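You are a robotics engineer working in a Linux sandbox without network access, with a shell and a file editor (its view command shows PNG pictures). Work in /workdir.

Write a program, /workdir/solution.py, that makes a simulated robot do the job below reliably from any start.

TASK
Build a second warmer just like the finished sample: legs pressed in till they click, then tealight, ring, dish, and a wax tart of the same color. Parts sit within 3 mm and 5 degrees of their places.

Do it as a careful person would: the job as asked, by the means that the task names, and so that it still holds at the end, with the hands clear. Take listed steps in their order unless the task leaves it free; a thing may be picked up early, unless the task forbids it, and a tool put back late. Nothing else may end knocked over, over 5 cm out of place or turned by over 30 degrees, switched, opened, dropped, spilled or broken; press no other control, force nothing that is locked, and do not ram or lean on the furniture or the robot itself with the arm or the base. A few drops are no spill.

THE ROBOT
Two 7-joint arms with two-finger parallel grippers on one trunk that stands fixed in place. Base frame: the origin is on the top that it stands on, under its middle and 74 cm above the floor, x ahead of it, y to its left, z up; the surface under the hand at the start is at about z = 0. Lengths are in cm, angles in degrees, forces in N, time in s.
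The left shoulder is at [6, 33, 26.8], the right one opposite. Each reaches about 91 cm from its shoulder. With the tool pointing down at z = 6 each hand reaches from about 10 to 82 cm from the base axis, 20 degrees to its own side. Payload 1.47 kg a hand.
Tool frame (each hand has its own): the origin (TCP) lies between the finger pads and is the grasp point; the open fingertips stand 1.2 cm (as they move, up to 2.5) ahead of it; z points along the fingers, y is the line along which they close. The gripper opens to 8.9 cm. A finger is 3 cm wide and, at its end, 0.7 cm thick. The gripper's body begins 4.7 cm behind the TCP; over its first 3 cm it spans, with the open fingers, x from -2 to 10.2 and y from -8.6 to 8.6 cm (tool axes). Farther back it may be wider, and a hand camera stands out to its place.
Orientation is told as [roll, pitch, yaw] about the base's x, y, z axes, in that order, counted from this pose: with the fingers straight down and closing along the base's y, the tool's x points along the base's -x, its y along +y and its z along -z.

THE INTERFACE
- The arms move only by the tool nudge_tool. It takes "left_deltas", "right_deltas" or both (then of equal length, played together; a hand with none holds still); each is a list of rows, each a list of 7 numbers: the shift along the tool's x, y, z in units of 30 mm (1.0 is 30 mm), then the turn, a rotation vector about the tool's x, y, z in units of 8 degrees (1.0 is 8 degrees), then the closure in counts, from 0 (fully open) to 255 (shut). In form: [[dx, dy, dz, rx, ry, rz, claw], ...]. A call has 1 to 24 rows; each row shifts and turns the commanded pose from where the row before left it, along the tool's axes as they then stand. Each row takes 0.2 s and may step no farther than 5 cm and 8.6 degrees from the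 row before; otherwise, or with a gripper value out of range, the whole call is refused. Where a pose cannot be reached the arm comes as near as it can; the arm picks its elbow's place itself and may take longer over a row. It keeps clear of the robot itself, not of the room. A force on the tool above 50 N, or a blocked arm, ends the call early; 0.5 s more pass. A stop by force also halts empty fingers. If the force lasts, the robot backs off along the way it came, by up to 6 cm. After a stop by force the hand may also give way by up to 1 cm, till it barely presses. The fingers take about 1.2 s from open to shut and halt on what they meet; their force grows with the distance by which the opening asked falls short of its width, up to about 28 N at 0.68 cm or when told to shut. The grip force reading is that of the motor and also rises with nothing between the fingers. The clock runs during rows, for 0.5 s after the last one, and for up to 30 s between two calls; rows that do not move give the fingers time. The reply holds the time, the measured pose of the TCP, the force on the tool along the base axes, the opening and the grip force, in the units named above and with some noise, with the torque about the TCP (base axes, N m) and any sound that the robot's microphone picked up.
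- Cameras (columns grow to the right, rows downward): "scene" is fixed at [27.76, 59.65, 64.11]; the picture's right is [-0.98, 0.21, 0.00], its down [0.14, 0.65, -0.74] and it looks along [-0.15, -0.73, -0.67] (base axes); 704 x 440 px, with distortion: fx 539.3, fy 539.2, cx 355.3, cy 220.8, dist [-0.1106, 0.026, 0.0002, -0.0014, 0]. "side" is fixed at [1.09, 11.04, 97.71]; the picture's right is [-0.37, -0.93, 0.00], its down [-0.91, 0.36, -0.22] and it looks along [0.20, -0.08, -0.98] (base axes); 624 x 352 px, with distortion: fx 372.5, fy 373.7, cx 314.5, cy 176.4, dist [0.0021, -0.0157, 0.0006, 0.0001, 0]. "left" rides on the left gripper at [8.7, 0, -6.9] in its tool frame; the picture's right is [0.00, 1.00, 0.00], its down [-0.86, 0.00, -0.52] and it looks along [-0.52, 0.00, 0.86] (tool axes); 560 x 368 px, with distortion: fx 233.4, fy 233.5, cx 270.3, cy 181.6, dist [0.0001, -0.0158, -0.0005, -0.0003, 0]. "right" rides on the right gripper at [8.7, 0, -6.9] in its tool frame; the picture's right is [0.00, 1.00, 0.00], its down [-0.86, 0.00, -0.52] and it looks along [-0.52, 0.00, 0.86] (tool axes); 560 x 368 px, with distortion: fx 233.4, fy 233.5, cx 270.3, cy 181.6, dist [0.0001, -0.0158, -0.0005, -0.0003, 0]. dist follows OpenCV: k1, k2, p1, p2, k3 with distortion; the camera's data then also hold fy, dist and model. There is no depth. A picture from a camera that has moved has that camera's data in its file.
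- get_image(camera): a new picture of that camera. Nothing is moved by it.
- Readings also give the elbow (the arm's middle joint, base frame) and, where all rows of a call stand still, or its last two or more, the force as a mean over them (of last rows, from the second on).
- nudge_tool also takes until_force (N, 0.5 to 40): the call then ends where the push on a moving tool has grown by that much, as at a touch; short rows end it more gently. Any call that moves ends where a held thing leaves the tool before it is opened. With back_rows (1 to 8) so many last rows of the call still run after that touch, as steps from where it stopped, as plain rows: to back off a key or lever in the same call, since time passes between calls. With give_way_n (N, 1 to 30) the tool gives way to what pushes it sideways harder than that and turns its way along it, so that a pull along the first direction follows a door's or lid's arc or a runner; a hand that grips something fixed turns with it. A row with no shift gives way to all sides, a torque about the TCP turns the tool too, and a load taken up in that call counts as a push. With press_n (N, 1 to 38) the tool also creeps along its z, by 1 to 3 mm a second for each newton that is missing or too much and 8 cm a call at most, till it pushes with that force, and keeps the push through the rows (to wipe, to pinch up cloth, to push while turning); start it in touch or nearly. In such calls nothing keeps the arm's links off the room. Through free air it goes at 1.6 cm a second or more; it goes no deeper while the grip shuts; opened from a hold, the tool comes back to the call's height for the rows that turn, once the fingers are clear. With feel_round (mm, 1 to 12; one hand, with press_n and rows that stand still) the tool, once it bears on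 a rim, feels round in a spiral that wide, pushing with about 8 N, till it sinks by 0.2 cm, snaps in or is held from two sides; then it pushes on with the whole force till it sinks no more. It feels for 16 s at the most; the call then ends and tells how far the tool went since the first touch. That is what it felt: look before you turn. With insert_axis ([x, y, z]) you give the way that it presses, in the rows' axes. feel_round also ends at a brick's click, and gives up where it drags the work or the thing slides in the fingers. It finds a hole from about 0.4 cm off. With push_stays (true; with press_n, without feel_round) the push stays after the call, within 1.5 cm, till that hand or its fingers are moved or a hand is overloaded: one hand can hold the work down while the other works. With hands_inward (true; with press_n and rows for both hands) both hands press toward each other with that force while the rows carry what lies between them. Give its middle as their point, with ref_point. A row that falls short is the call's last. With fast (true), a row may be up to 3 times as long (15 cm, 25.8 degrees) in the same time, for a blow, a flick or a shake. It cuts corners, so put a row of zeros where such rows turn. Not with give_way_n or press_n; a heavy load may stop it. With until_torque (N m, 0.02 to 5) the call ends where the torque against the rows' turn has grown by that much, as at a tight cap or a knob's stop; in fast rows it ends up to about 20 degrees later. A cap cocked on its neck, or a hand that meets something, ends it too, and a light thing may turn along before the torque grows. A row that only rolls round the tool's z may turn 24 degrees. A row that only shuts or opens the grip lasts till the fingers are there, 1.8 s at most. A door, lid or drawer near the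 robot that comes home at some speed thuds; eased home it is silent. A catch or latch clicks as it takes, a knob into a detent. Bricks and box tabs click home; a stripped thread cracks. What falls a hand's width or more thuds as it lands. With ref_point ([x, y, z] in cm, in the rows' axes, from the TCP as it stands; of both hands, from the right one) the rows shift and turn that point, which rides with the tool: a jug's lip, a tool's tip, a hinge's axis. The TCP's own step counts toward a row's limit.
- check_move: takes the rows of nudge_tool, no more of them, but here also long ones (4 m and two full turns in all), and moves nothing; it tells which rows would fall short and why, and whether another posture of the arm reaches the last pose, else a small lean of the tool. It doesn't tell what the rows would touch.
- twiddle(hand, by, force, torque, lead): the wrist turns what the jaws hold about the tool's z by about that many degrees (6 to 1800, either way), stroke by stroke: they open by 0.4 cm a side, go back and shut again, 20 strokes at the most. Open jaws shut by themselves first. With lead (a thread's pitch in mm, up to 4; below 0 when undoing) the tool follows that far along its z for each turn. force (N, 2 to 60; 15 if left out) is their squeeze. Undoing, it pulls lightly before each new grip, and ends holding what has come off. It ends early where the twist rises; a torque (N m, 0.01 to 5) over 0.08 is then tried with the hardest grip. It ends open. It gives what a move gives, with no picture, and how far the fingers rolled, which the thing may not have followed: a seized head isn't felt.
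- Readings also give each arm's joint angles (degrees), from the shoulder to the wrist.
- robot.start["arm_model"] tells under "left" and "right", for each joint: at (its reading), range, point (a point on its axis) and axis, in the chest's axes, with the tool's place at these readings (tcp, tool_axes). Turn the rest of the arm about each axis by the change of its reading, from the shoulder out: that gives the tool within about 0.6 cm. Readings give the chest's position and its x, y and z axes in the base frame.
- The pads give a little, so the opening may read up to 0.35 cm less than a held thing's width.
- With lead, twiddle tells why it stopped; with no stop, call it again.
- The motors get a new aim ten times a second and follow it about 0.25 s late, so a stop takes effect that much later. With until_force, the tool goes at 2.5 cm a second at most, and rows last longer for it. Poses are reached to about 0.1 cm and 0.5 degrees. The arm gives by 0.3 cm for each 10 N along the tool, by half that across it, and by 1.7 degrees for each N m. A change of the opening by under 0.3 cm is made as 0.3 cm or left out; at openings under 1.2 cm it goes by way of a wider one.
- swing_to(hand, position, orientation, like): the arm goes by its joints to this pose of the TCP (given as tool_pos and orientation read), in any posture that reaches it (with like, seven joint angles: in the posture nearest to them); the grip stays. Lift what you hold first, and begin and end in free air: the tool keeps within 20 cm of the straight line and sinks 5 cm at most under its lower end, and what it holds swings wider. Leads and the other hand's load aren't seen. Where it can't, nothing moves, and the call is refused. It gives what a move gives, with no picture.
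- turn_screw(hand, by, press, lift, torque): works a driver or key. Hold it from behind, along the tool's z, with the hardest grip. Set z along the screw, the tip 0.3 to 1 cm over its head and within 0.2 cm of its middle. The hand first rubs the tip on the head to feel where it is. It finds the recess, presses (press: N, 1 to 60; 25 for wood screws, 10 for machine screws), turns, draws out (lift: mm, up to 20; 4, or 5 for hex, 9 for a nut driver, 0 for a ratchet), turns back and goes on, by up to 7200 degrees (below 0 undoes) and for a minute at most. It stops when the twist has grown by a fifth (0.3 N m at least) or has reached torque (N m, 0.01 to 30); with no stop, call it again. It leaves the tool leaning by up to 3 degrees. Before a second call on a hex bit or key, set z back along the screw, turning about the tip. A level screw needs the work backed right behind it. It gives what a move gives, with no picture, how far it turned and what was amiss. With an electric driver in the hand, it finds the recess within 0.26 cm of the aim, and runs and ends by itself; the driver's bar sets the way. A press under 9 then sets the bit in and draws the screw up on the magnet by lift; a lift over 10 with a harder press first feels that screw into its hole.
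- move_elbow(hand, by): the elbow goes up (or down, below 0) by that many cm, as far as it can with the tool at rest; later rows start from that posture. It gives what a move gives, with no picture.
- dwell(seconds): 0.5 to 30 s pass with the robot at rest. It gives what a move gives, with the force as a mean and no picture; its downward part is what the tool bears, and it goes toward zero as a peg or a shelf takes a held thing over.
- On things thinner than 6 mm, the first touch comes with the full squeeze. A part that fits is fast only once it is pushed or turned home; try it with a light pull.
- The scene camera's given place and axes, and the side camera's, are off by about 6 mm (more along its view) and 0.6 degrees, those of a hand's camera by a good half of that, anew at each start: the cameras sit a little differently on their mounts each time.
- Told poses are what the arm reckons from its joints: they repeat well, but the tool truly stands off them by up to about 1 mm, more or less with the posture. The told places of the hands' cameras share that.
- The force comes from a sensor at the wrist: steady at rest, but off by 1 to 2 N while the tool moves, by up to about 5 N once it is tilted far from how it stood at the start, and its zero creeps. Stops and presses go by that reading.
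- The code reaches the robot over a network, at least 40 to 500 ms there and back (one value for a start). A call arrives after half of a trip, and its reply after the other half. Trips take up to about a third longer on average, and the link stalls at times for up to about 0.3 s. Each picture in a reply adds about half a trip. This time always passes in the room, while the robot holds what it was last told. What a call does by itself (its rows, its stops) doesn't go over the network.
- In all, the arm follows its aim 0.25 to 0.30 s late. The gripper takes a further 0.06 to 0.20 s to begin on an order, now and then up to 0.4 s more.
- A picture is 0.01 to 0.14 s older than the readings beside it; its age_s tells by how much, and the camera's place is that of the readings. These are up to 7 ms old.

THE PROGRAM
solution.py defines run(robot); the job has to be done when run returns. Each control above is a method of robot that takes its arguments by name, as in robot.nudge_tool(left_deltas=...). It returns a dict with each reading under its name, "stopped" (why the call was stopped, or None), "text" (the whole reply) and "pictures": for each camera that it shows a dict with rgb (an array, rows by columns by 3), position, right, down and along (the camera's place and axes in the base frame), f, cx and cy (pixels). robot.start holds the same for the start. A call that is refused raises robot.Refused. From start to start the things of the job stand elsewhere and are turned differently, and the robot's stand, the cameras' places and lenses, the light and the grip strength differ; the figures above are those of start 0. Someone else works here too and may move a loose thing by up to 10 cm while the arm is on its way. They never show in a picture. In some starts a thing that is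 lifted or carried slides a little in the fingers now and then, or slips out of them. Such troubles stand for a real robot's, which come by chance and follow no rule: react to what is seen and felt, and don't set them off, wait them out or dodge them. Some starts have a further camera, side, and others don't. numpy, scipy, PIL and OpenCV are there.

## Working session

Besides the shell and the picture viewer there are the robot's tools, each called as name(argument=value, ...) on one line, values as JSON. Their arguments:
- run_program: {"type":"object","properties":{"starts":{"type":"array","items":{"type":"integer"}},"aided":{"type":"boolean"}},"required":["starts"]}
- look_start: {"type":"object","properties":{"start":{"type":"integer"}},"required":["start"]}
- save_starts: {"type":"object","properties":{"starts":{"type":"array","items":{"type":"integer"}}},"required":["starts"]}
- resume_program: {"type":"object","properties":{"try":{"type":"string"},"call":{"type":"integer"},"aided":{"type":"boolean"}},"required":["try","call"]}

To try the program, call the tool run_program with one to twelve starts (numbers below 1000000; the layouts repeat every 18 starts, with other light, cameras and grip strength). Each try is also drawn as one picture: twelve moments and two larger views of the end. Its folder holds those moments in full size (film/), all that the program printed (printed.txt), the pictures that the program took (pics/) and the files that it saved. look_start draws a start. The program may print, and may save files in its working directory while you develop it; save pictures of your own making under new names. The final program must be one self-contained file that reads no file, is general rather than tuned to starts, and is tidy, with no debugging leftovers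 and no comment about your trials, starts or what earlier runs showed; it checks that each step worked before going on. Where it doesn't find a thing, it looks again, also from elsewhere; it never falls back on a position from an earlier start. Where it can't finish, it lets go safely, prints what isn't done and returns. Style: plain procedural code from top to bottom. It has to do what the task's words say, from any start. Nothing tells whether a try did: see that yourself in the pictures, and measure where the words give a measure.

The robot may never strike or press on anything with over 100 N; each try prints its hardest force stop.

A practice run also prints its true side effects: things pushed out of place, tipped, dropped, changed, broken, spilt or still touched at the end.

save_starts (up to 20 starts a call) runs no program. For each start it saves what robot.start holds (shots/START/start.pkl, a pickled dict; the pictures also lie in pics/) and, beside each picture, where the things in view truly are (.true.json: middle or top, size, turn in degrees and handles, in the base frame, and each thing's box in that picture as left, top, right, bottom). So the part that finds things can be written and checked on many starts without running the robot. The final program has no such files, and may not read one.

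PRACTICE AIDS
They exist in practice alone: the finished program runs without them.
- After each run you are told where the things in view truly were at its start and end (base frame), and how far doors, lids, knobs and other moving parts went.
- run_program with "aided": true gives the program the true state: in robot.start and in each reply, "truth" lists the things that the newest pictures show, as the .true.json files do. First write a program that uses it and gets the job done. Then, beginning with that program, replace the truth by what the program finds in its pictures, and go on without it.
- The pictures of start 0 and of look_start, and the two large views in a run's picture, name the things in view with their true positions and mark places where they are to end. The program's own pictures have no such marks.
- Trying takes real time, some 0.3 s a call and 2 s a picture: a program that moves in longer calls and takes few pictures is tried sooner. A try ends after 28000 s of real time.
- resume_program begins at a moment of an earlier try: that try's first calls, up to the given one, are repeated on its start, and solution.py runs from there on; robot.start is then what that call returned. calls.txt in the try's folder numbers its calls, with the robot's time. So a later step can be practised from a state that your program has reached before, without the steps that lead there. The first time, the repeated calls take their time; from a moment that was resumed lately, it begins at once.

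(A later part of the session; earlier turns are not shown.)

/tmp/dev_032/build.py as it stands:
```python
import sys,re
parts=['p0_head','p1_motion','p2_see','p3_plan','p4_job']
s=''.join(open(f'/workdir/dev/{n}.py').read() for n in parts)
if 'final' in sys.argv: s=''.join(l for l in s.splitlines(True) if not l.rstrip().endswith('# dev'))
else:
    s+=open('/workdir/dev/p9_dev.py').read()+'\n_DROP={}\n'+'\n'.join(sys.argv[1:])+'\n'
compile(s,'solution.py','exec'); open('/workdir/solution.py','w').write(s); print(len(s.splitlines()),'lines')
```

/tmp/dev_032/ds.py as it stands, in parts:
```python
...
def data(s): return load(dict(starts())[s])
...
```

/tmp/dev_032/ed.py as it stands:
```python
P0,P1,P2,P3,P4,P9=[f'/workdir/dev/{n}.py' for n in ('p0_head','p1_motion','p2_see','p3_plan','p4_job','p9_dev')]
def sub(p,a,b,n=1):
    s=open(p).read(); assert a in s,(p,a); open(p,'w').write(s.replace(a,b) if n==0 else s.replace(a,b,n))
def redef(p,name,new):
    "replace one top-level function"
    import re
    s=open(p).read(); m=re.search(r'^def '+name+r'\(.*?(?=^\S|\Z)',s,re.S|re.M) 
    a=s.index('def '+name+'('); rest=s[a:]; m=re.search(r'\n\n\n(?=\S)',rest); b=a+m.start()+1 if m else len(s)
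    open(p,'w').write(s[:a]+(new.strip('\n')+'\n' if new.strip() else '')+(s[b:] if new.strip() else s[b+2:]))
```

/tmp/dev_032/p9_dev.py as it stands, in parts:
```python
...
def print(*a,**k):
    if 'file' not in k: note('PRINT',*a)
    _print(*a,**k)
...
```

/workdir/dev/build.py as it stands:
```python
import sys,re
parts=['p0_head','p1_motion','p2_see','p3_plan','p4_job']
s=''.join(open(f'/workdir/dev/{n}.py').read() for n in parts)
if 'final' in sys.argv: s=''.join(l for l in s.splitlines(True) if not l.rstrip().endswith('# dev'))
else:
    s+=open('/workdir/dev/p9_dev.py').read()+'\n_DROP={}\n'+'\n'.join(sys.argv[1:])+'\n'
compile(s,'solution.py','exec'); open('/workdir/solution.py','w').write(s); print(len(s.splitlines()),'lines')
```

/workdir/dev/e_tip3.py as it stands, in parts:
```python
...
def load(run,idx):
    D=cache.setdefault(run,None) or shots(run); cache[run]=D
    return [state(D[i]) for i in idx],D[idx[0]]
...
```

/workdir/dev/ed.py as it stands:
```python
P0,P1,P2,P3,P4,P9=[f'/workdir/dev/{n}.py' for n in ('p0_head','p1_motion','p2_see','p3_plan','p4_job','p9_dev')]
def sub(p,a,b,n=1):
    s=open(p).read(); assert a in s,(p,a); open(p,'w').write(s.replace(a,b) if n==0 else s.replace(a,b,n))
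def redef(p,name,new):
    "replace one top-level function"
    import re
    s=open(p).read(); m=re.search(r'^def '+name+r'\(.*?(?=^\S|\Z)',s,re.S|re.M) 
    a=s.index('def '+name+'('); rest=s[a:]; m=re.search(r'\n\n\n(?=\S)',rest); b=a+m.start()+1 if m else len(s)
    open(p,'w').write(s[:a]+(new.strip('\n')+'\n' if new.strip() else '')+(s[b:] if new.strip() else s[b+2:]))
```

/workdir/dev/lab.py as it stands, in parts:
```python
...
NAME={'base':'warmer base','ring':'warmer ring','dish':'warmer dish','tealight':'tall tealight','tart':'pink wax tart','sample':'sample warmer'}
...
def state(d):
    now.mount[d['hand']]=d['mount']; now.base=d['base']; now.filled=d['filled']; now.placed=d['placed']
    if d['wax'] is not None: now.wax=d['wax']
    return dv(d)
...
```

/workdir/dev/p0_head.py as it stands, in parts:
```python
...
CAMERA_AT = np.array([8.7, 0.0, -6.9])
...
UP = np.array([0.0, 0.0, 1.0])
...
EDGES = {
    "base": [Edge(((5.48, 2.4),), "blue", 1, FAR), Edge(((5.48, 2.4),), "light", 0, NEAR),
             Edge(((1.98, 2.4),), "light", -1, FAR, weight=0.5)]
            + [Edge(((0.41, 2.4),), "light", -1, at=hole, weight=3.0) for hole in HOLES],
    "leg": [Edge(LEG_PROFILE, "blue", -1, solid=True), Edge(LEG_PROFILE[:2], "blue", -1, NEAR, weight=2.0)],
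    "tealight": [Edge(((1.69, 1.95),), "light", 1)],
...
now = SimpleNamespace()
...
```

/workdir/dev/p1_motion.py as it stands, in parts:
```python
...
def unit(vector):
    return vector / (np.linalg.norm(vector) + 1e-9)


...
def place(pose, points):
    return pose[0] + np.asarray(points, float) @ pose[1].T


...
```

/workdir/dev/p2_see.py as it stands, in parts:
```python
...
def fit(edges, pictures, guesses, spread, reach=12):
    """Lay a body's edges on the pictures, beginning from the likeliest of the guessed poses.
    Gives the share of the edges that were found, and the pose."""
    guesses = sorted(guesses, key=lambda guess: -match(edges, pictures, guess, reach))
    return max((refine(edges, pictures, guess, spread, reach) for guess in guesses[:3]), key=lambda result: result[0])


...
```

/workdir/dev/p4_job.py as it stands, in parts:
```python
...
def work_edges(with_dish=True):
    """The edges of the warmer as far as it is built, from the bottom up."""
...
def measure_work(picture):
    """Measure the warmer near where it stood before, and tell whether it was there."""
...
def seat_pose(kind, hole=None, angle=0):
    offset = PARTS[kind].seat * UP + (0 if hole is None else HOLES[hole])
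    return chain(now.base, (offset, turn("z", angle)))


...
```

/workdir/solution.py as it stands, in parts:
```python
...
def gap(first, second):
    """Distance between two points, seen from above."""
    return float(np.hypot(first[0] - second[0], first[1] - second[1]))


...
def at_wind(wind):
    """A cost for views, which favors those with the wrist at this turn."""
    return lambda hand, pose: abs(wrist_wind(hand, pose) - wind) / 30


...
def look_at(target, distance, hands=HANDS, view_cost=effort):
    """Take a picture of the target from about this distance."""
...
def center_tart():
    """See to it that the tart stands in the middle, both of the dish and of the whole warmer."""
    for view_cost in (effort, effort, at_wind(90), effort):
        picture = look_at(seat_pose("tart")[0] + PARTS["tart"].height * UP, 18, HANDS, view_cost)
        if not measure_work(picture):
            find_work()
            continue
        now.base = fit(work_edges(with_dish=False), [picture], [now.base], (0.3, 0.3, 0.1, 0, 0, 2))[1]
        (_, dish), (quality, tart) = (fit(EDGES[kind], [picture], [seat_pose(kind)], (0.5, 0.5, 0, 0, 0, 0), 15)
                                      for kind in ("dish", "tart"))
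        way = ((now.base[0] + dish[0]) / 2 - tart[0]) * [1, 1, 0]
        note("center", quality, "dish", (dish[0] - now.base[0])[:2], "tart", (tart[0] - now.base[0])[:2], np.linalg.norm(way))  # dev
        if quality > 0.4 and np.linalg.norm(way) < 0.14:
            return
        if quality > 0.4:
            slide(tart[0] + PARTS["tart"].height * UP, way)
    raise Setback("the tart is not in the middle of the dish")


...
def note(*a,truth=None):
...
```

```bash
cd /workdir && d=$(ls -d runs/* | tail -1); cut -c1-160 $d/log.txt; awk '$1>60' $d/moves.txt | cut -c1-150
```

```text
58 #7 survey [44.80 -11.80 0.00] [-0.01 0.35] standing 3 base 0.96 [ 28. -10.] leg 0.75 [36.  5.] tealight 0.91 [ 12. -14.] ring 0.93 [ 35. -27.] dish 0.80 [  6
69 #8 BASE [27.50 -9.90 1.20] tilt 0 tcp [30.03 -13.77 18.42] 
69 #8 work 0.92 [27.54 -10.30 -0.14] 0.09  | err [0.04 -0.40 -0.14] tilt 0 yaw 0
76 #9 BASE [27.50 -9.90 1.20] tilt 0 tcp [27.46 -10.27 9.92] 
81 #10 BASE [27.50 -9.90 1.20] tilt 0 tcp [26.61 -13.83 15.89] 
87 #11 BASE [27.50 -9.90 1.20] tilt 0 tcp [27.60 -10.37 9.86] 
93 #12 BASE [27.50 -9.90 1.20] tilt 0 tcp [28.44 -6.76 15.84] 
93 #12 calibrate left 0.94 [-0.12 0.04 -0.15 -0.01 0.00 -0.00] [27.48 -10.08 0.00]  | err [-0.02 -0.18 0.00] tilt 0 yaw 0
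112 #13 BASE [27.50 -9.90 1.20] tilt 0 tcp [27.38 -10.18 10.06] 
112 #13 cpu 7.54 
67.8 left 21 {} [30.12, -13.91, 18.78] [0.2, -0.1, 119.9] F [0.0, 0.2, 0.3] w 8.88 q56 44 74 el 48  
68.6 left 1 {'until_force': 7} [30.03, -13.77, 18.42] [0.2, 0.1, 120.1] F [-0.3, 0.1, 0.3] w 8.88 q56 45 73 el 48  
68.6 check left 1 [ 30.1 -13.8  28. ] -240.0 [28] every row is in reach
68.6 check left 4 [ 27.4 -10.3   9.9] -15.0 [19, 19, 14, 10] every row is in reach
73.9 left 19 {} [27.51, -10.3, 14.35] [0.2, 0.0, -14.9] F [-0.2, 0.2, 0.2] w 8.88 q56 20 53 el 54  
76.3 left 1 {'until_force': 7} [27.46, -10.27, 9.92] [0.2, 0.0, -14.7] F [-0.2, 0.1, 0.3] w 8.88 q56 27 48 el 52  
76.3 check left 1 [ 27.5 -10.3  28. ] -14.9 [28] every row is in reach
76.3 check left 4 [ 26.6 -13.9  15.9] 75.0 [14, 14, 16, 16] every row is in reach
80.4 left 13 {} [26.62, -13.85, 15.93] [-0.3, 0.2, 75.0] F [-0.4, 0.2, 0.2] w 8.88 q56 39 64 el 50  
81.2 left 1 {'until_force': 7} [26.61, -13.83, 15.89] [-0.3, 0.2, 74.8] F [-0.3, 0.2, 0.2] w 8.88 q56 39 64 el 50  
81.2 check left 1 [ 26.6 -13.9  28. ] 74.9 [28] every row is in reach
81.2 check left 4 [ 27.6 -10.3   9.9] -210.0 [16, 14, 14, 10] every row is in reach
84.9 left 11 {} [27.65, -10.32, 14.24] [0.0, 0.1, 150.3] F [-0.2, 0.4, 0.2] w 8.88 q56 52 70 el 46  
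87.3 left 1 {'until_force': 7} [27.6, -10.37, 9.86] [0.0, 0.0, 150.2] F [0.0, 0.2, 0.4] w 8.88 q56 57 65 el 45  
87.3 check left 1 [ 27.6 -10.4  28. ] -209.9 [28] every row is in reach
87.3 check left 4 [28.5 -6.7 15.9] -105.0 [14, 15, 16, 16] every row is in reach
91.8 left 15 {} [28.42, -6.74, 15.82] [-0.3, 0.2, -105.1] F [-0.3, 0.3, 0.4] w 8.88 q56 56 77 el 44  
92.6 left 1 {'until_force': 7} [28.44, -6.76, 15.84] [-0.3, 0.2, -105.3] F [-0.2, 0.1, 0.2] w 8.88 q56 56 77 el 44  
92.6 check left 7 [12. 80. 33.] -105.0 [16, 19, 23, 26, 30, 33, 33] every row is in reach
99.4 left 22 {} [11.98, 80.0, 32.77] [0.0, 0.0, -104.9] F [0.1, 0.3, 0.1] w 8.88 q56 -1 79 el 56  
100.4 left 1 {'until_force': 7} [11.98, 79.98, 33.05] [0.0, 0.0, -104.9] F [-0.2, 0.2, 0.3] w 8.88 q56 -1 80 el 56  
101.3 check right 7 [ 27.4 -10.1  10.1] 0.0 [33, 28, 24, 19, 15, 14, 10] every row is in reach
107.0 right 24 {} [27.17, -34.07, 17.99] [0.2, -0.2, -87.7] F [-0.3, -0.3, 0.2] w 8.88 q56 -13 70 el 47  
110.0 right 12 {} [27.69, -10.1, 14.37] [-0.3, -0.2, -0.2] F [0.0, 0.5, 0.2] w 8.88 q56 -7 49 el 56  
112.4 right 1 {'until_force': 7} [27.38, -10.18, 10.06] [0.3, -0.1, -0.3] F [-0.5, 0.0, 0.0] w 8.88 q56 -6 39 el 56  
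```

```bash
cd /workdir && cat > /tmp/t2.py <<'E'
exec(open('/workdir/dev/lab.py').read())
import glob
rows=[]
for f in sorted(glob.glob('/workdir/runs/*/data.pkl')):
    try: D=pickle.load(open(f,'rb'))
    except Exception: continue
    if not D or 'placed' not in D[-1]: continue
    for i,d in enumerate(D):
        if 'tart' in d['placed'] and d.get('truth') and d.get('load') is None:
            T={t['name']:np.array(t['centre']) for t in d['truth']}
            if not all(NAME[k] in T for k in('base','dish','tart')): continue
            p=state(d)
            if not measure_work(p): continue
            now.base=fit(work_edges(with_dish=False),[p],[now.base],(0.3,0.3,0.1,0,0,2))[1]
            (_,dish),(q,tart)=(fit(EDGES[k],[p],[seat_pose(k)],(0.5,0.5,0,0,0,0),15) for k in('dish','tart'))
            cam=place(p.tool,CAMERA_AT); u=unit((now.base[0]-cam)*[1,1,0]); v=np.cross(UP,u); M=np.array([u,v])
            e1=M@((tart[0]-now.base[0])-(T[NAME['tart']]-T[NAME['base']])); e2=M@((tart[0]-dish[0])-(T[NAME['tart']]-T[NAME['dish']]))
            rows.append(np.r_[e1,e2,q]); print(f.split('/')[-2],i,np.round(rows[-1],2))
R=np.array(rows); print(len(R),'mean',R.mean(0),'sd',R.std(0))
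E
python3 /tmp/t2.py 2>&1 | tail -45; grep -h " center " runs/049*/log.txt runs/05[01]*/log.txt | awk '{print $NF}' | sort -n | tr '\n' ' '
```

```text
027_start20 72 [ 0.02 -0.06  0.07 -0.02  0.79]
027_start20 73 [ 0.08 -0.07  0.08 -0.03  0.79]
027_start20 74 [ 0.1   0.   -0.    0.08  0.86]
027_start26 46 [-0.02  0.03  0.02 -0.09  0.78]
027_start29 48 [ 0.07 -0.01  0.06 -0.04  0.79]
027_start29 49 [ 0.15 -0.05  0.05 -0.07  0.79]
027_start29 50 [0.01 0.03 0.03 0.01 0.85]
028_start21 56 [-0.02  0.01  0.11  0.07  0.79]
028_start21 57 [-0.05 -0.    0.02 -0.02  0.83]
028_start23 45 [ 0.03 -0.04  0.01  0.04  0.83]
028_start23 46 [ 0.03 -0.1   0.01 -0.03  0.91]
028_start38 56 [ 0.03  0.05  0.05 -0.01  0.88]
028_start44 57 [-0.07 -0.02 -0.08  0.01  0.85]
030_start18 56 [ 0.09 -0.02  0.1  -0.02  0.73]
030_start19 67 [ 0.1  -0.1   0.1  -0.08  0.76]
030_start22 51 [ 0.01 -0.03  0.05  0.02  0.87]
030_start22 52 [ 0.05 -0.01  0.1   0.04  0.88]
030_start24 51 [ 0.09 -0.03  0.04 -0.03  0.64]
030_start25 60 [-0.02 -0.   -0.02  0.01  0.73]
032_start27 51 [-0.05 -0.08  0.04 -0.06  0.74]
032_start27 52 [-0.15 -0.08 -0.06 -0.06  0.85]
032_start31 51 [-0.02 -0.01 -0.01  0.03  0.71]
032_start31 52 [ 0.09 -0.    0.06  0.    0.74]
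044_start33 60 [-0.07 -0.02 -0.04 -0.05  0.8 ]
044_start33 61 [-0.02  0.05 -0.01  0.04  0.82]
044_start34 48 [0.02 0.05 0.09 0.1  0.76]
044_start34 49 [-0.01 -0.01 -0.03 -0.    0.72]
044_start36 69 [ 0.08 -0.   -0.02  0.    0.83]
044_start37 84 [0.01 0.04 0.03 0.03 0.75]
044_start39 51 [ 0.01 -0.   -0.02  0.04  0.69]
044_start40 52 [ 0.06 -0.07  0.03  0.02  0.71]
044_start40 53 [ 0.06 -0.03  0.05  0.05  0.77]
044_start41 55 [-0.05 -0.08 -0.02 -0.06  0.81]
045_start34 49 [0.03 0.02 0.01 0.01 0.78]
045_start34 50 [0.04 0.01 0.02 0.02 0.8 ]
045_start39 49 [-0.01  0.07 -0.01  0.04  0.73]
045_start40 46 [ 0.07 -0.08  0.05 -0.02  0.72]
055_start189 45 [ 0.04  0.05 -0.01 -0.04  0.8 ]
055_start191 42 [ 0.02 -0.07  0.04 -0.04  0.75]
072_start191 15 [ 0.05  0.02 -0.02  0.06  0.81]
072_start191 16 [ 0.1  -0.07  0.04  0.03  0.82]
41 mean [ 0.02 -0.02  0.02  0.    0.79] sd [0.06 0.05 0.04 0.04 0.06]
0.01 0.01 0.01 0.01 0.02 0.02 0.03 0.03 0.04 0.04 0.04 0.04 0.04 0.04 0.05 0.05 0.05 0.05 0.06 0.06 0.06 0.06 0.07 0.07 0.07 0.07 0.09 0.09 0.10 0.10 0.10 0.11 0.13 0.13 0.13 0.14 0.14 0.15 0.15 0.15 0.15 0.16 0.17 0.17 0.18 0.20 0.21 0.21 0.22 0.26 
```

```bash
cd /workdir && for f in runs/049*/log.txt runs/05[01]*/log.txt; do grep " center " $f | python3 -c "
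import sys,re,numpy as np
o=[]
for l in sys.stdin:
    a=[np.array(x.split(),float) for x in re.findall(r'\[(.*?)\]',l)]
    o.append('d%.2f tb%.2f td%.2f'%(np.hypot(*a[0]),np.hypot(*a[1]),np.hypot(*(a[1]-a[0]))))
print(' -> '.join(o))"; done | sort -r | head -40
```

```text
d0.14 tb0.10 td0.06
d0.14 tb0.04 td0.10
d0.13 tb0.19 td0.08
d0.13 tb0.16 td0.03
d0.12 tb0.26 td0.19 -> d0.11 tb0.06 td0.09
d0.12 tb0.10 td0.20 -> d0.11 tb0.10 td0.06
d0.12 tb0.09 td0.20 -> d0.13 tb0.09 td0.07
d0.11 tb0.18 td0.09
d0.11 tb0.14 td0.11
d0.11 tb0.12 td0.02
d0.10 tb0.15 td0.19 -> d0.11 tb0.06 td0.11
d0.09 tb0.30 td0.21 -> d0.10 tb0.19 td0.10 -> d0.06 tb0.08 td0.06
d0.08 tb0.25 td0.18 -> d0.07 tb0.16 td0.12
d0.08 tb0.12 td0.06
d0.08 tb0.10 td0.10
d0.08 tb0.04 td0.07
d0.07 tb0.21 td0.21 -> d0.07 tb0.21 td0.14 -> d0.12 tb0.13 td0.03
d0.07 tb0.14 td0.16 -> d0.12 tb0.04 td0.08
d0.07 tb0.11 td0.11
d0.07 tb0.07 td0.04
d0.07 tb0.03 td0.09
d0.07 tb0.01 td0.06
d0.06 tb0.13 td0.18 -> d0.05 tb0.03 td0.07
d0.06 tb0.04 td0.02
d0.06 tb0.01 td0.07
d0.05 tb0.21 td0.20 -> d0.04 tb0.06 td0.02
d0.05 tb0.15 td0.19 -> d0.07 tb0.09 td0.11
d0.05 tb0.06 td0.02
d0.05 tb0.03 td0.02
d0.04 tb0.13 td0.13
d0.04 tb0.06 td0.06
d0.04 tb0.05 td0.07
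d0.04 tb0.01 td0.02
d0.03 tb0.07 td0.06
d0.02 tb0.01 td0.01
d0.01 tb0.17 td0.17 -> d0.01 tb0.03 td0.02
```

```bash
cd /workdir && python3 - <<'E'
import sys; sys.path.insert(0,'dev')
from ed import *
sub(P4,'    for view_cost in (effort, effort, at_wind(90), effort):\n        picture = look_at(seat_pose("tart")','    for view_cost, slack in ((effort, 0.13), (effort, 0.15), (at_wind(90), 0.17), (effort, 0.2)):\n        picture = look_at(seat_pose("tart")')
sub(P4,'        if quality > 0.4 and np.linalg.norm(way) < 0.14:\n','        if quality > 0.4 and max(gap(tart[0], now.base[0]), gap(tart[0], dish[0])) < slack:\n')
E
python3 dev/build.py final && awk 'length>120' solution.py; diff final_073.py solution.py; grep -c "note(\|# dev" solution.py
```

```text
1945 lines
1866c1866
<     for view_cost in (effort, effort, at_wind(90), effort):
---
>     for view_cost, slack in ((effort, 0.13), (effort, 0.15), (at_wind(90), 0.17), (effort, 0.2)):
1875c1875
<         if quality > 0.4 and np.linalg.norm(way) < 0.14:
---
>         if quality > 0.4 and max(gap(tart[0], now.base[0]), gap(tart[0], dish[0])) < slack:
0
```

run_program(starts=[204,205,206,207,208,209,210,211,212,213,214,215])

```text
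start 204: the program ran to its end; ended at 446 s after 364 calls; force stops 0; side effects: none; picture: runs/075_start204/film.png
truly, at the start (base frame, cm): warmer base middle [16.9, -6.2, 1.2], turned 153.0 degrees; tall tealight middle [12.7, 17.7, 1.1], turned 4.0 degrees; warmer ring middle [27.9, -23.1, 1.4], turned 174.0 degrees; warmer dish middle [31.5, -46.9, 1.3], turned 176.0 degrees; pink wax tart middle [19.8, 20.6, 0.9], turned 132.0 degrees; brass leg middle [31.5, 14.1, 5.9], turned -59.0 degrees; brass leg middle [34.0, 9.8, 5.9], turned -59.0 degrees; brass leg middle [36.6, 5.5, 5.9], turned -59.0 degrees; leg block middle [34.0, 9.8, 1.0], turned -59.0 degrees; sample warmer middle [45.0, -7.0, 7.7], turned -90.0 degrees; green wax tart middle [34.0, -32.0, 0.9], turned -90.0 degrees; ring rest middle [23.3, -24.2, 0.5], turned -86.0 degrees; leaflet middle [55.6, -45.0, 13.3], turned 90.0 degrees; carousel turntable middle [73.0, -17.0, 10.3], turned 90.0 degrees; teal party t-shirt middle [76.4, 28.0, 0.2], its own corners (two of the hem, then the upper outer ends) [[99.5, 44.7, 0.2], [99.5, 11.4, 0.2], [64.9, 2.8, 0.3], [64.9, 53.2, 0.3]], the middle of its top edge [56.1, 28.0, 0.2], 100% lying open
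truly, at the end (base frame, cm): warmer base middle [16.9, -6.2, 1.2], turned 153.0 degrees; tall tealight middle [16.9, -6.2, 2.7], turned 157.0 degrees; warmer ring middle [16.9, -6.2, 10.0], turned -87.0 degrees; warmer dish middle [16.9, -6.2, 10.1], turned -14.0 degrees; pink wax tart middle [16.9, -6.2, 10.2], turned 110.0 degrees; brass leg middle [14.9, -3.2, 6.3], turned 4.0 degrees; brass leg middle [20.5, -6.0, 6.3], turned -101.0 degrees; brass leg middle [15.3, -9.4, 6.3], turned -41.0 degrees
The warmer is built.

start 205: the program ran to its end; ended at 594 s after 416 calls; force stops 0; side effects: none; picture: runs/075_start205/film.png
truly, at the start (base frame, cm): warmer base middle [30.2, -13.8, 1.2], turned -88.0 degrees; tall tealight middle [9.3, 9.0, 1.1], turned -33.0 degrees; warmer ring middle [35.5, -32.8, 1.4], turned 84.0 degrees; warmer dish middle [25.9, -47.6, 1.3], turned -96.0 degrees; pink wax tart middle [41.3, -6.2, 0.9], turned -91.0 degrees; brass leg middle [31.1, 10.6, 5.9], turned -94.0 degrees; brass leg middle [30.8, 5.6, 5.9], turned -94.0 degrees; brass leg middle [30.4, 0.6, 5.9], turned -94.0 degrees; green wax tart middle [34.0, -42.0, 0.9], turned -90.0 degrees; ring rest middle [31.6, -31.0, 0.5], turned -106.0 degrees; sample warmer middle [45.0, -17.0, 7.7], turned -90.0 degrees; leg block middle [30.8, 5.6, 1.0], turned -94.0 degrees; leaflet middle [55.6, -55.0, 13.3], turned 90.0 degrees
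truly, at the end (base frame, cm): warmer base middle [30.2, -13.7, 1.2], turned -89.0 degrees; tall tealight middle [30.3, -13.7, 2.7], turned -121.0 degrees; warmer ring middle [30.2, -13.7, 10.0], turned 151.0 degrees; warmer dish middle [30.2, -13.6, 10.1], turned -65.0 degrees; pink wax tart middle [30.2, -13.6, 10.2], turned -149.0 degrees; brass leg middle [28.3, -10.6, 6.3], turned -108.0 degrees; brass leg middle [28.5, -16.9, 6.3], turned -93.0 degrees; brass leg middle [33.8, -13.6, 6.3], turned 12.0 degrees
Setback: the tealight did not go into its seat.
The warmer is built.

start 206: the program ran to its end; ended at 481 s after 382 calls; force stops 0; side effects: none; picture: runs/075_start206/film.png
truly, at the start (base frame, cm): warmer base middle [16.5, -3.7, 1.2], turned -40.0 degrees; tall tealight middle [13.8, 11.5, 1.1], turned -139.0 degrees; warmer ring middle [27.1, -21.0, 1.4], turned 50.0 degrees; warmer dish middle [10.5, -19.3, 1.3], turned 126.0 degrees; pink wax tart middle [31.4, 26.8, 0.9], turned -143.0 degrees; brass leg middle [44.5, 15.8, 5.9], turned -102.0 degrees; brass leg middle [43.4, 10.9, 5.9], turned -102.0 degrees; brass leg middle [42.4, 6.0, 5.9], turned -102.0 degrees; sample warmer middle [45.0, -7.0, 7.7], turned -90.0 degrees; leg block middle [43.4, 10.9, 1.0], turned -102.0 degrees; ring rest middle [26.5, -22.0, 0.5], turned -90.0 degrees; green wax tart middle [34.0, -32.0, 0.9], turned -90.0 degrees; carousel turntable middle [73.0, -17.0, 10.3], turned 90.0 degrees
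truly, at the end (base frame, cm): warmer base middle [16.4, -3.6, 1.2], turned -39.0 degrees; tall tealight middle [16.4, -3.7, 2.7], turned -118.0 degrees; warmer ring middle [16.4, -3.6, 10.0], turned 81.0 degrees; warmer dish middle [16.4, -3.5, 10.1], turned 28.0 degrees; pink wax tart middle [16.4, -3.5, 10.2], turned 161.0 degrees; brass leg middle [12.9, -3.1, 6.3], turned -175.0 degrees; brass leg middle [17.7, -7.0, 6.3], turned -111.0 degrees; brass leg middle [18.7, -0.9, 6.3], turned -81.0 degrees
The warmer is built.

start 207: the program ran to its end; ended at 591 s after 470 calls; force stops 0; side effects: none; picture: runs/075_start207/film.png
truly, at the start (base frame, cm): warmer base middle [19.1, 4.6, 1.2], turned -39.0 degrees; tall tealight middle [46.2, 10.4, 1.1], turned 165.0 degrees; warmer ring middle [19.3, -13.5, 1.0], turned 46.0 degrees; warmer dish middle [17.4, -29.9, 1.3], turned -34.0 degrees; pink wax tart middle [24.1, 16.6, 0.9], turned -165.0 degrees; brass leg middle [34.7, 20.4, 5.9], turned -96.0 degrees; brass leg middle [34.1, 15.5, 5.9], turned -96.0 degrees; brass leg middle [33.6, 10.5, 5.9], turned -96.0 degrees; sample warmer middle [45.0, -2.0, 7.7], turned -90.0 degrees; green wax tart middle [34.0, -27.0, 0.9], turned -90.0 degrees; ring rest middle [26.5, -17.0, 0.5], turned -90.0 degrees; leg block middle [34.1, 15.5, 1.0], turned -96.0 degrees; leaflet middle [55.6, -40.0, 13.3], turned 90.0 degrees; carousel turntable middle [73.0, -12.0, 10.3], turned 90.0 degrees
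truly, at the end (base frame, cm): warmer base middle [19.1, 4.4, 1.2], turned -39.0 degrees; tall tealight middle [19.1, 4.4, 2.7], turned 141.0 degrees; warmer ring middle [19.1, 4.4, 10.0], turned -39.0 degrees; warmer dish middle [19.1, 4.5, 10.1], turned 33.0 degrees; pink wax tart middle [19.1, 4.5, 10.2], turned -99.0 degrees; brass leg middle [21.4, 7.2, 6.3], turned -90.0 degrees; brass leg middle [15.6, 5.0, 6.3], turned -175.0 degrees; brass leg middle [20.4, 1.1, 6.3], turned -103.0 degrees
The warmer is built.

start 208: the program ran to its end; ended at 558 s after 440 calls; force stops 0; side effects: none; picture: runs/075_start208/film.png
truly, at the start (base frame, cm): warmer base middle [22.7, -28.5, 1.2], turned 145.0 degrees; tall tealight middle [25.1, 7.9, 1.1], turned 4.0 degrees; warmer ring middle [14.9, -14.9, 0.4], turned 88.0 degrees; warmer dish middle [9.9, 9.1, 1.3], turned -162.0 degrees; pink wax tart middle [18.9, 18.7, 0.9], turned -1.0 degrees; brass leg middle [37.6, 31.1, 5.9], turned -101.0 degrees; brass leg middle [36.6, 26.2, 5.9], turned -101.0 degrees; brass leg middle [35.6, 21.3, 5.9], turned -101.0 degrees; green wax tart middle [34.0, -22.0, 0.9], turned -90.0 degrees; leaflet middle [55.6, -35.0, 13.3], turned 90.0 degrees; sample warmer middle [45.0, 3.0, 7.7], turned -90.0 degrees; ring rest middle [26.5, -12.0, 0.5], turned -90.0 degrees; carousel turntable middle [73.0, -7.0, 10.3], turned 90.0 degrees; leg block middle [36.6, 26.2, 1.0], turned -101.0 degrees
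truly, at the end (base frame, cm): warmer base middle [22.7, -28.5, 1.2], turned 144.0 degrees; tall tealight middle [22.7, -28.4, 2.7], turned -63.0 degrees; warmer ring middle [22.7, -28.5, 10.0], turned 24.0 degrees; warmer dish middle [22.8, -28.5, 10.1], turned 148.0 degrees; pink wax tart middle [22.8, -28.4, 10.2], turned -38.0 degrees; brass leg middle [20.5, -31.4, 6.3], turned 144.0 degrees; brass leg middle [21.2, -25.2, 6.3], turned 126.0 degrees; brass leg middle [26.3, -28.9, 6.3], turned -154.0 degrees
The warmer is built.

start 209: the program ran to its end; ended at 469 s after 335 calls; force stops 0; side effects: none; picture: runs/075_start209/film.png
truly, at the start (base frame, cm): warmer base middle [24.2, -8.1, 1.2], turned 5.0 degrees; tall tealight middle [24.8, 5.4, 1.1], turned -36.0 degrees; warmer ring middle [38.1, -26.7, 0.4], turned 52.0 degrees; warmer dish middle [23.6, -46.9, 1.3], turned 127.0 degrees; pink wax tart middle [52.5, 12.6, 0.9], turned -79.0 degrees; brass leg middle [33.1, 16.3, 5.9], turned -79.0 degrees; brass leg middle [34.0, 11.4, 5.9], turned -79.0 degrees; brass leg middle [35.0, 6.5, 5.9], turned -79.0 degrees; sample warmer middle [45.0, -12.0, 7.7], turned -90.0 degrees; ring rest middle [26.5, -27.0, 0.5], turned -90.0 degrees; green wax tart middle [34.0, -37.0, 0.9], turned -90.0 degrees; leg block middle [34.0, 11.4, 1.0], turned -79.0 degrees; leaflet middle [55.6, -50.0, 13.3], turned 90.0 degrees; carousel turntable middle [73.0, -22.0, 10.3], turned 90.0 degrees
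truly, at the end (base frame, cm): warmer base middle [24.2, -8.1, 1.2], turned 5.0 degrees; tall tealight middle [24.3, -8.0, 2.7], turned -16.0 degrees; warmer ring middle [24.3, -8.1, 10.0], turned 6.0 degrees; warmer dish middle [24.3, -8.1, 10.1], turned -107.0 degrees; pink wax tart middle [24.3, -8.0, 10.2], turned 136.0 degrees; brass leg middle [23.9, -4.5, 6.3], turned -44.0 degrees; brass leg middle [21.3, -10.1, 6.3], turned -134.0 degrees; brass leg middle [27.5, -9.6, 6.3], turned -104.0 degrees
The warmer is built.

start 210: the program ran to its end; ended at 757 s after 537 calls; force stops 0; side effects: none; picture: runs/075_start210/film.png
truly, at the start (base frame, cm): warmer base middle [16.9, -15.2, 1.2], turned 12.0 degrees; tall tealight middle [21.3, 2.8, 1.1], turned 84.0 degrees; warmer ring middle [22.6, -30.3, 1.1], turned 53.0 degrees; warmer dish middle [14.9, -49.0, 1.3], turned 7.0 degrees; pink wax tart middle [54.4, -6.0, 0.9], turned -179.0 degrees; brass leg middle [32.6, 4.2, 5.9], turned -73.0 degrees; brass leg middle [34.1, -0.6, 5.9], turned -73.0 degrees; brass leg middle [35.6, -5.3, 5.9], turned -73.0 degrees; green wax tart middle [34.0, -42.0, 0.9], turned -90.0 degrees; leaflet middle [55.6, -55.0, 13.3], turned 90.0 degrees; sample warmer middle [45.0, -17.0, 7.7], turned -90.0 degrees; ring rest middle [26.5, -32.0, 0.5], turned -90.0 degrees; leg block middle [34.1, -0.6, 1.0], turned -73.0 degrees; teal party t-shirt middle [76.4, 18.0, 0.2], its own corners (two of the hem, then the upper outer ends) [[99.5, 34.7, 0.2], [99.5, 1.4, 0.2], [64.9, -7.2, 0.3], [64.9, 43.2, 0.3]], the middle of its top edge [56.1, 18.0, 0.2], 100% lying open; carousel turntable middle [73.0, -27.0, 10.3], turned 90.0 degrees
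truly, at the end (base frame, cm): warmer base middle [16.9, -15.2, 1.2], turned 12.0 degrees; tall tealight middle [16.9, -15.2, 2.7], turned 38.0 degrees; warmer ring middle [16.9, -15.3, 10.0], turned -108.0 degrees; warmer dish middle [17.0, -15.3, 10.1], turned 170.0 degrees; pink wax tart middle [17.0, -15.2, 10.2], turned 132.0 degrees; brass leg middle [20.3, -16.3, 6.3], turned -45.0 degrees; brass leg middle [14.3, -17.6, 6.3], turned 0.0 degrees; brass leg middle [16.2, -11.7, 6.3], turned -110.0 degrees
Setback: the leg slipped out of the fingers.
Setback: the leg slipped out of the fingers.
Setback: the tealight did not go into its seat.
Setback: the fingers did not close on the ring.
The warmer is built.

start 211: the program ran to its end; ended at 480 s after 360 calls; force stops 0; side effects: none; picture: runs/075_start211/film.png
truly, at the start (base frame, cm): warmer base middle [17.0, -2.4, 1.2], turned 124.0 degrees; tall tealight middle [27.6, 11.8, 1.1], turned 169.0 degrees; warmer ring middle [20.9, -23.3, 1.4], turned 92.0 degrees; warmer dish middle [24.2, -38.7, 1.3], turned 100.0 degrees; pink wax tart middle [21.3, -13.5, 0.9], turned -163.0 degrees; brass leg middle [42.0, 14.0, 5.9], turned -93.0 degrees; brass leg middle [41.7, 9.0, 5.9], turned -93.0 degrees; brass leg middle [41.4, 4.0, 5.9], turned -93.0 degrees; leaflet middle [55.6, -45.0, 13.3], turned 90.0 degrees; green wax tart middle [34.0, -32.0, 0.9], turned -90.0 degrees; sample warmer middle [45.0, -7.0, 7.7], turned -90.0 degrees; leg block middle [41.7, 9.0, 1.0], turned -93.0 degrees; ring rest middle [17.3, -24.5, 0.5], turned -70.0 degrees; carousel turntable middle [73.0, -17.0, 10.3], turned 90.0 degrees
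truly, at the end (base frame, cm): warmer base middle [17.0, -2.4, 1.2], turned 125.0 degrees; tall tealight middle [17.0, -2.3, 2.7], turned -142.0 degrees; warmer ring middle [17.0, -2.4, 10.0], turned 124.0 degrees; warmer dish middle [16.9, -2.4, 10.1], turned 170.0 degrees; pink wax tart middle [16.9, -2.5, 10.2], turned -156.0 degrees; brass leg middle [16.7, 1.2, 6.3], turned -59.0 degrees; brass leg middle [20.3, -3.9, 6.3], turned -129.0 degrees; brass leg middle [14.0, -4.4, 6.3], turned -163.0 degrees
The warmer is built.

start 212: the program ran to its end; ended at 478 s after 348 calls; force stops 0; side effects: none; picture: runs/075_start212/film.png
truly, at the start (base frame, cm): warmer base middle [22.2, -2.1, 1.2], turned -156.0 degrees; tall tealight middle [15.3, 9.6, 1.1], turned 96.0 degrees; warmer ring middle [21.9, -25.1, 1.4], turned 17.0 degrees; warmer dish middle [25.3, -44.4, 1.3], turned -142.0 degrees; pink wax tart middle [43.1, 7.1, 0.9], turned 33.0 degrees; brass leg middle [34.0, 19.1, 5.9], turned -129.0 degrees; brass leg middle [30.8, 15.3, 5.9], turned -129.0 degrees; brass leg middle [27.7, 11.4, 5.9], turned -129.0 degrees; green wax tart middle [34.0, -32.0, 0.9], turned -90.0 degrees; sample warmer middle [45.0, -7.0, 7.7], turned -90.0 degrees; leg block middle [30.8, 15.3, 1.0], turned -129.0 degrees; leaflet middle [55.6, -45.0, 13.3], turned 90.0 degrees; ring rest middle [19.8, -25.1, 0.5], turned -111.0 degrees; carousel turntable middle [73.0, -17.0, 10.3], turned 90.0 degrees; teal party t-shirt middle [76.4, 28.0, 0.2], its own corners (two of the hem, then the upper outer ends) [[99.5, 44.7, 0.2], [99.5, 11.4, 0.2], [64.9, 2.8, 0.3], [64.9, 53.2, 0.3]], the middle of its top edge [56.1, 28.0, 0.2], 100%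 lying open
truly, at the end (base frame, cm): warmer base middle [22.2, -2.1, 1.2], turned -156.0 degrees; tall tealight middle [22.1, -2.2, 2.7], turned 119.0 degrees; warmer ring middle [22.2, -2.2, 10.0], turned -36.0 degrees; warmer dish middle [22.2, -2.3, 10.1], turned -58.0 degrees; pink wax tart middle [22.2, -2.1, 10.2], turned 24.0 degrees; brass leg middle [23.7, -5.4, 6.3], turned -99.0 degrees; brass leg middle [24.3, 0.8, 6.3], turned -149.0 degrees; brass leg middle [18.6, -1.8, 6.3], turned -104.0 degrees
Setback: the leg slipped out of the fingers.
Setback: the leg has dropped into a hole of the base.
The warmer is built.

start 213: the program ran to its end; ended at 776 s after 467 calls; force stops 0; side effects: none; picture: runs/075_start213/film.png
truly, at the start (base frame, cm): warmer base middle [19.8, -20.5, 1.2], turned 8.0 degrees; tall tealight middle [11.6, 13.3, 1.1], turned -83.0 degrees; warmer ring middle [28.4, -36.2, 1.1], turned -18.0 degrees; warmer dish middle [20.3, -58.5, 1.3], turned -158.0 degrees; pink wax tart middle [6.5, -6.3, 0.9], turned 123.0 degrees; brass leg middle [21.9, 3.1, 5.9], turned -100.0 degrees; brass leg middle [21.0, -1.8, 5.9], turned -100.0 degrees; brass leg middle [20.1, -6.8, 5.9], turned -100.0 degrees; leaflet middle [50.6, -60.0, 13.3], turned 90.0 degrees; green wax tart middle [29.0, -47.0, 0.9], turned -90.0 degrees; sample warmer middle [40.0, -22.0, 7.7], turned -90.0 degrees; ring rest middle [33.4, -35.6, 0.5], turned -67.0 degrees; leg block middle [21.0, -1.8, 1.0], turned -100.0 degrees; cream chime candle middle [69.0, -75.7, 5.8], turned 90.0 degrees
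truly, at the end (base frame, cm): warmer base middle [19.8, -20.5, 1.2], turned 8.0 degrees; tall tealight middle [19.8, -20.5, 2.7], turned -14.0 degrees; warmer ring middle [19.9, -20.5, 10.0], turned 128.0 degrees; warmer dish middle [19.8, -20.5, 10.1], turned -9.0 degrees; pink wax tart middle [19.9, -20.4, 10.2], turned -158.0 degrees; brass leg middle [17.0, -22.8, 6.3], turned -81.0 degrees; brass leg middle [23.2, -21.9, 6.3], turned -77.0 degrees; brass leg middle [19.3, -17.0, 6.3], turned -122.0 degrees
Setback: the fingers did not close on the ring.
Setback: the ring slipped out of the fingers.
Setback: the ring did not sit right.
The warmer is built.

start 214: the program ran to its end; ended at 455 s after 336 calls; force stops 0; side effects: none; picture: runs/075_start214/film.png
truly, at the start (base frame, cm): warmer base middle [16.9, -11.5, 1.2], turned -58.0 degrees; tall tealight middle [24.3, 11.5, 1.1], turned -87.0 degrees; warmer ring middle [24.9, -32.5, 1.4], turned 163.0 degrees; warmer dish middle [22.9, -53.0, 1.3], turned 150.0 degrees; pink wax tart middle [44.2, -2.5, 0.9], turned 167.0 degrees; brass leg middle [30.2, -2.2, 5.9], turned -82.0 degrees; brass leg middle [30.9, -7.2, 5.9], turned -82.0 degrees; brass leg middle [31.6, -12.1, 5.9], turned -82.0 degrees; leaflet middle [55.6, -55.0, 13.3], turned 90.0 degrees; sample warmer middle [45.0, -17.0, 7.7], turned -90.0 degrees; green wax tart middle [34.0, -42.0, 0.9], turned -90.0 degrees; leg block middle [30.9, -7.2, 1.0], turned -82.0 degrees; ring rest middle [21.9, -34.5, 0.5], turned -108.0 degrees
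truly, at the end (base frame, cm): warmer base middle [17.0, -11.6, 1.2], turned -58.0 degrees; tall tealight middle [17.0, -11.5, 2.7], turned -130.0 degrees; warmer ring middle [17.0, -11.5, 10.0], turned -178.0 degrees; warmer dish middle [17.0, -11.5, 10.1], turned -133.0 degrees; pink wax tart middle [16.9, -11.5, 10.2], turned 154.0 degrees; brass leg middle [17.1, -15.2, 6.3], turned -39.0 degrees; brass leg middle [13.8, -9.9, 6.3], turned -126.0 degrees; brass leg middle [20.0, -9.7, 6.3], turned -108.0 degrees
The warmer is built.

start 215: the program ran to its end; ended at 522 s after 331 calls; force stops 0; side effects: none; picture: runs/075_start215/film.png
truly, at the start (base frame, cm): warmer base middle [28.4, -33.0, 1.2], turned -178.0 degrees; tall tealight middle [14.5, -17.5, 1.1], turned -173.0 degrees; warmer ring middle [62.5, -52.3, 0.4], turned 156.0 degrees; warmer dish middle [38.2, -52.1, 1.3], turned -168.0 degrees; pink wax tart middle [29.9, 3.1, 0.9], turned 136.0 degrees; brass leg middle [29.6, -16.0, 5.9], turned -39.0 degrees; brass leg middle [33.5, -19.2, 5.9], turned -39.0 degrees; brass leg middle [37.4, -22.3, 5.9], turned -39.0 degrees; sample warmer middle [50.9, -15.6, 7.7], turned -45.0 degrees; ring rest middle [48.4, -39.3, 0.5], turned -45.0 degrees; leg block middle [33.5, -19.2, 1.0], turned -39.0 degrees; green wax tart middle [60.8, -41.0, 0.9], turned -45.0 degrees; carousel turntable middle [77.8, -2.8, 10.3], turned 135.0 degrees; teal party t-shirt middle [48.3, 31.4, 0.2], its own corners (two of the hem, then the upper outer ends) [[53.0, 59.5, 0.2], [76.5, 36.0, 0.2], [58.1, 5.4, 0.3], [22.4, 41.1, 0.3]], the middle of its top edge [34.0, 17.0, 0.2], 100% lying open
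truly, at the end (base frame, cm): warmer base middle [28.6, -32.9, 1.2], turned 180.0 degrees; tall tealight middle [28.6, -32.9, 2.7], turned 160.0 degrees; warmer ring middle [28.5, -32.9, 10.0], turned -60.0 degrees; warmer dish middle [28.5, -33.0, 10.1], turned -105.0 degrees; pink wax tart middle [28.5, -33.0, 10.2], turned 33.0 degrees; brass leg middle [28.6, -36.5, 6.3], turned 17.0 degrees; brass leg middle [25.5, -31.1, 6.3], turned -113.0 degrees; brass leg middle [31.7, -31.1, 6.3], turned -10.0 degrees
The warmer is built.
```

View /workdir/runs/075_start213/film.png

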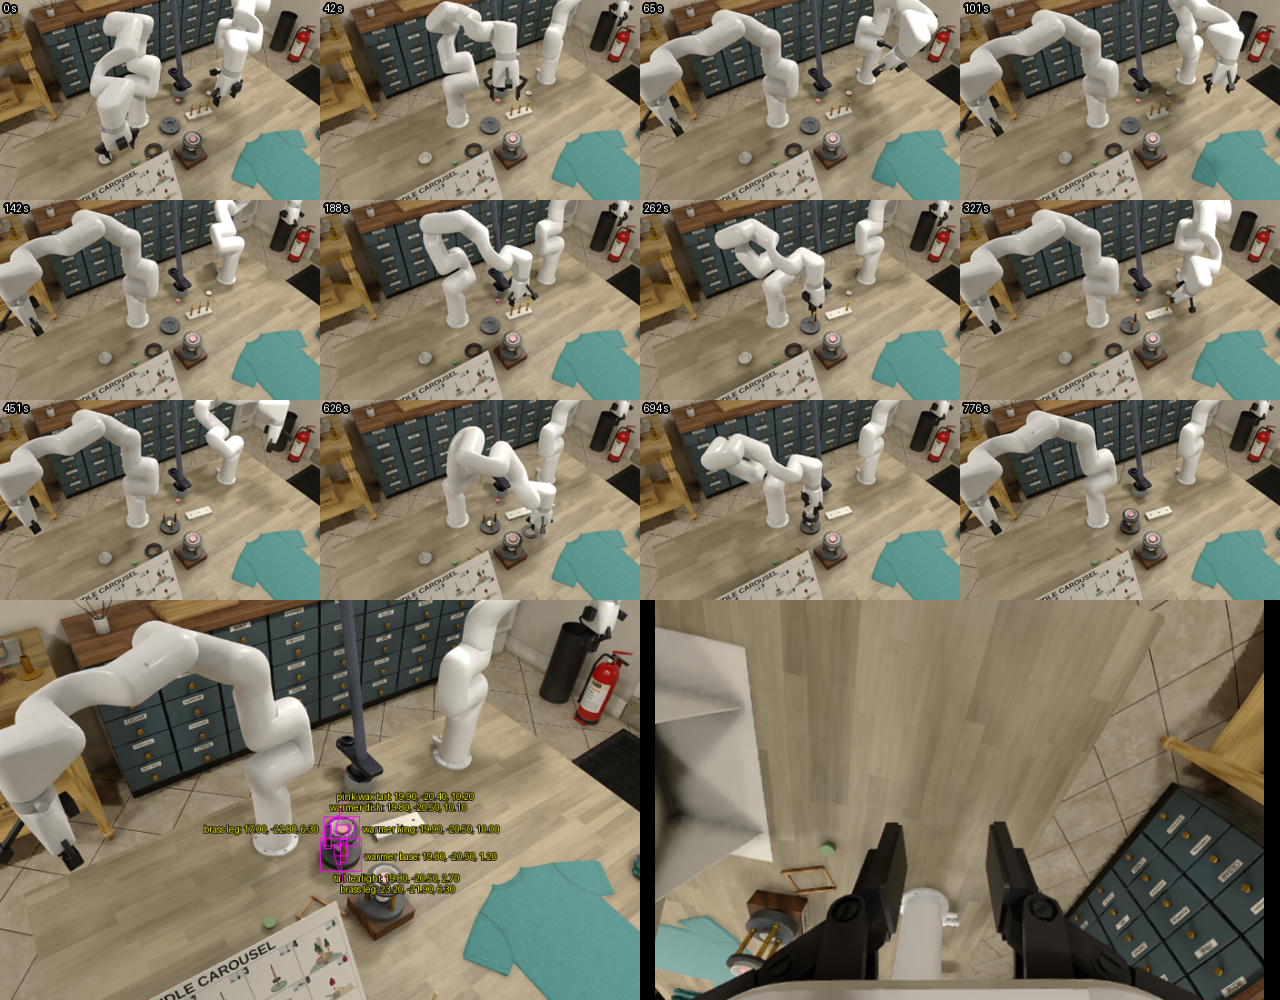

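```bash
cd /workdir && cmp solution.py runs/075_start215/solution.py && echo same && cp solution.py final_075.py; grep -n -i "open(\|pickle\|truth\|# dev\|note(\|trial\|start [0-9]\|earlier run\|import " solution.py; grep -n "print(" solution.py; grep -n "^\s*#" solution.py | grep -v -- "-----" | cut -c1-150
```

```text
same
6:from collections import namedtuple
7:from contextlib import suppress
8:from itertools import product
9:from types import SimpleNamespace
11:import cv2
12:import numpy as np
13:from scipy import ndimage
14:from scipy.spatial.transform import Rotation
1906:            print(f"Setback: {setback}.")
1945:    print("Not done: " + ", ".join(step[0] for step in steps) + "." if steps else "The warmer is built.")
16:# The robot
36:# The parts.  A part's pose is that of the middle of its foot; seat is the foot's height in the
37:# finished warmer.  The fingers take it depth below its top, open to gape and then reading width.
38:# From hover above the seat, the camera sees both the held part and the warmer.
56:# How things look from afar.  Each zone is a ring round the thing's axis: its height, inner and
57:# outer radius, a kind of surface, and the shares of that surface that count as wrong and as right.
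73:# How things look from near.  An edge is the outline of a profile of (radius, height) turned round
74:# an upright axis.  Inside it the channel is higher (sign 1) or lower (-1) than outside, or either (0).
75:# It may count only on its near or far side, or only when seen from above or below.
93:# The same for parts that have been dropped, and the tilts at which they can come to rest.
107:# Where else a part may come to rest on the warmer: its distance from the axis, its height and its outward tilt.
270:    # The joints settle a little off their aim each time, so the aim follows the readings only slowly.
646:        # Seen from nearly end on, a leg that sits a little aside looks as if it had slid up, which it cannot.
```

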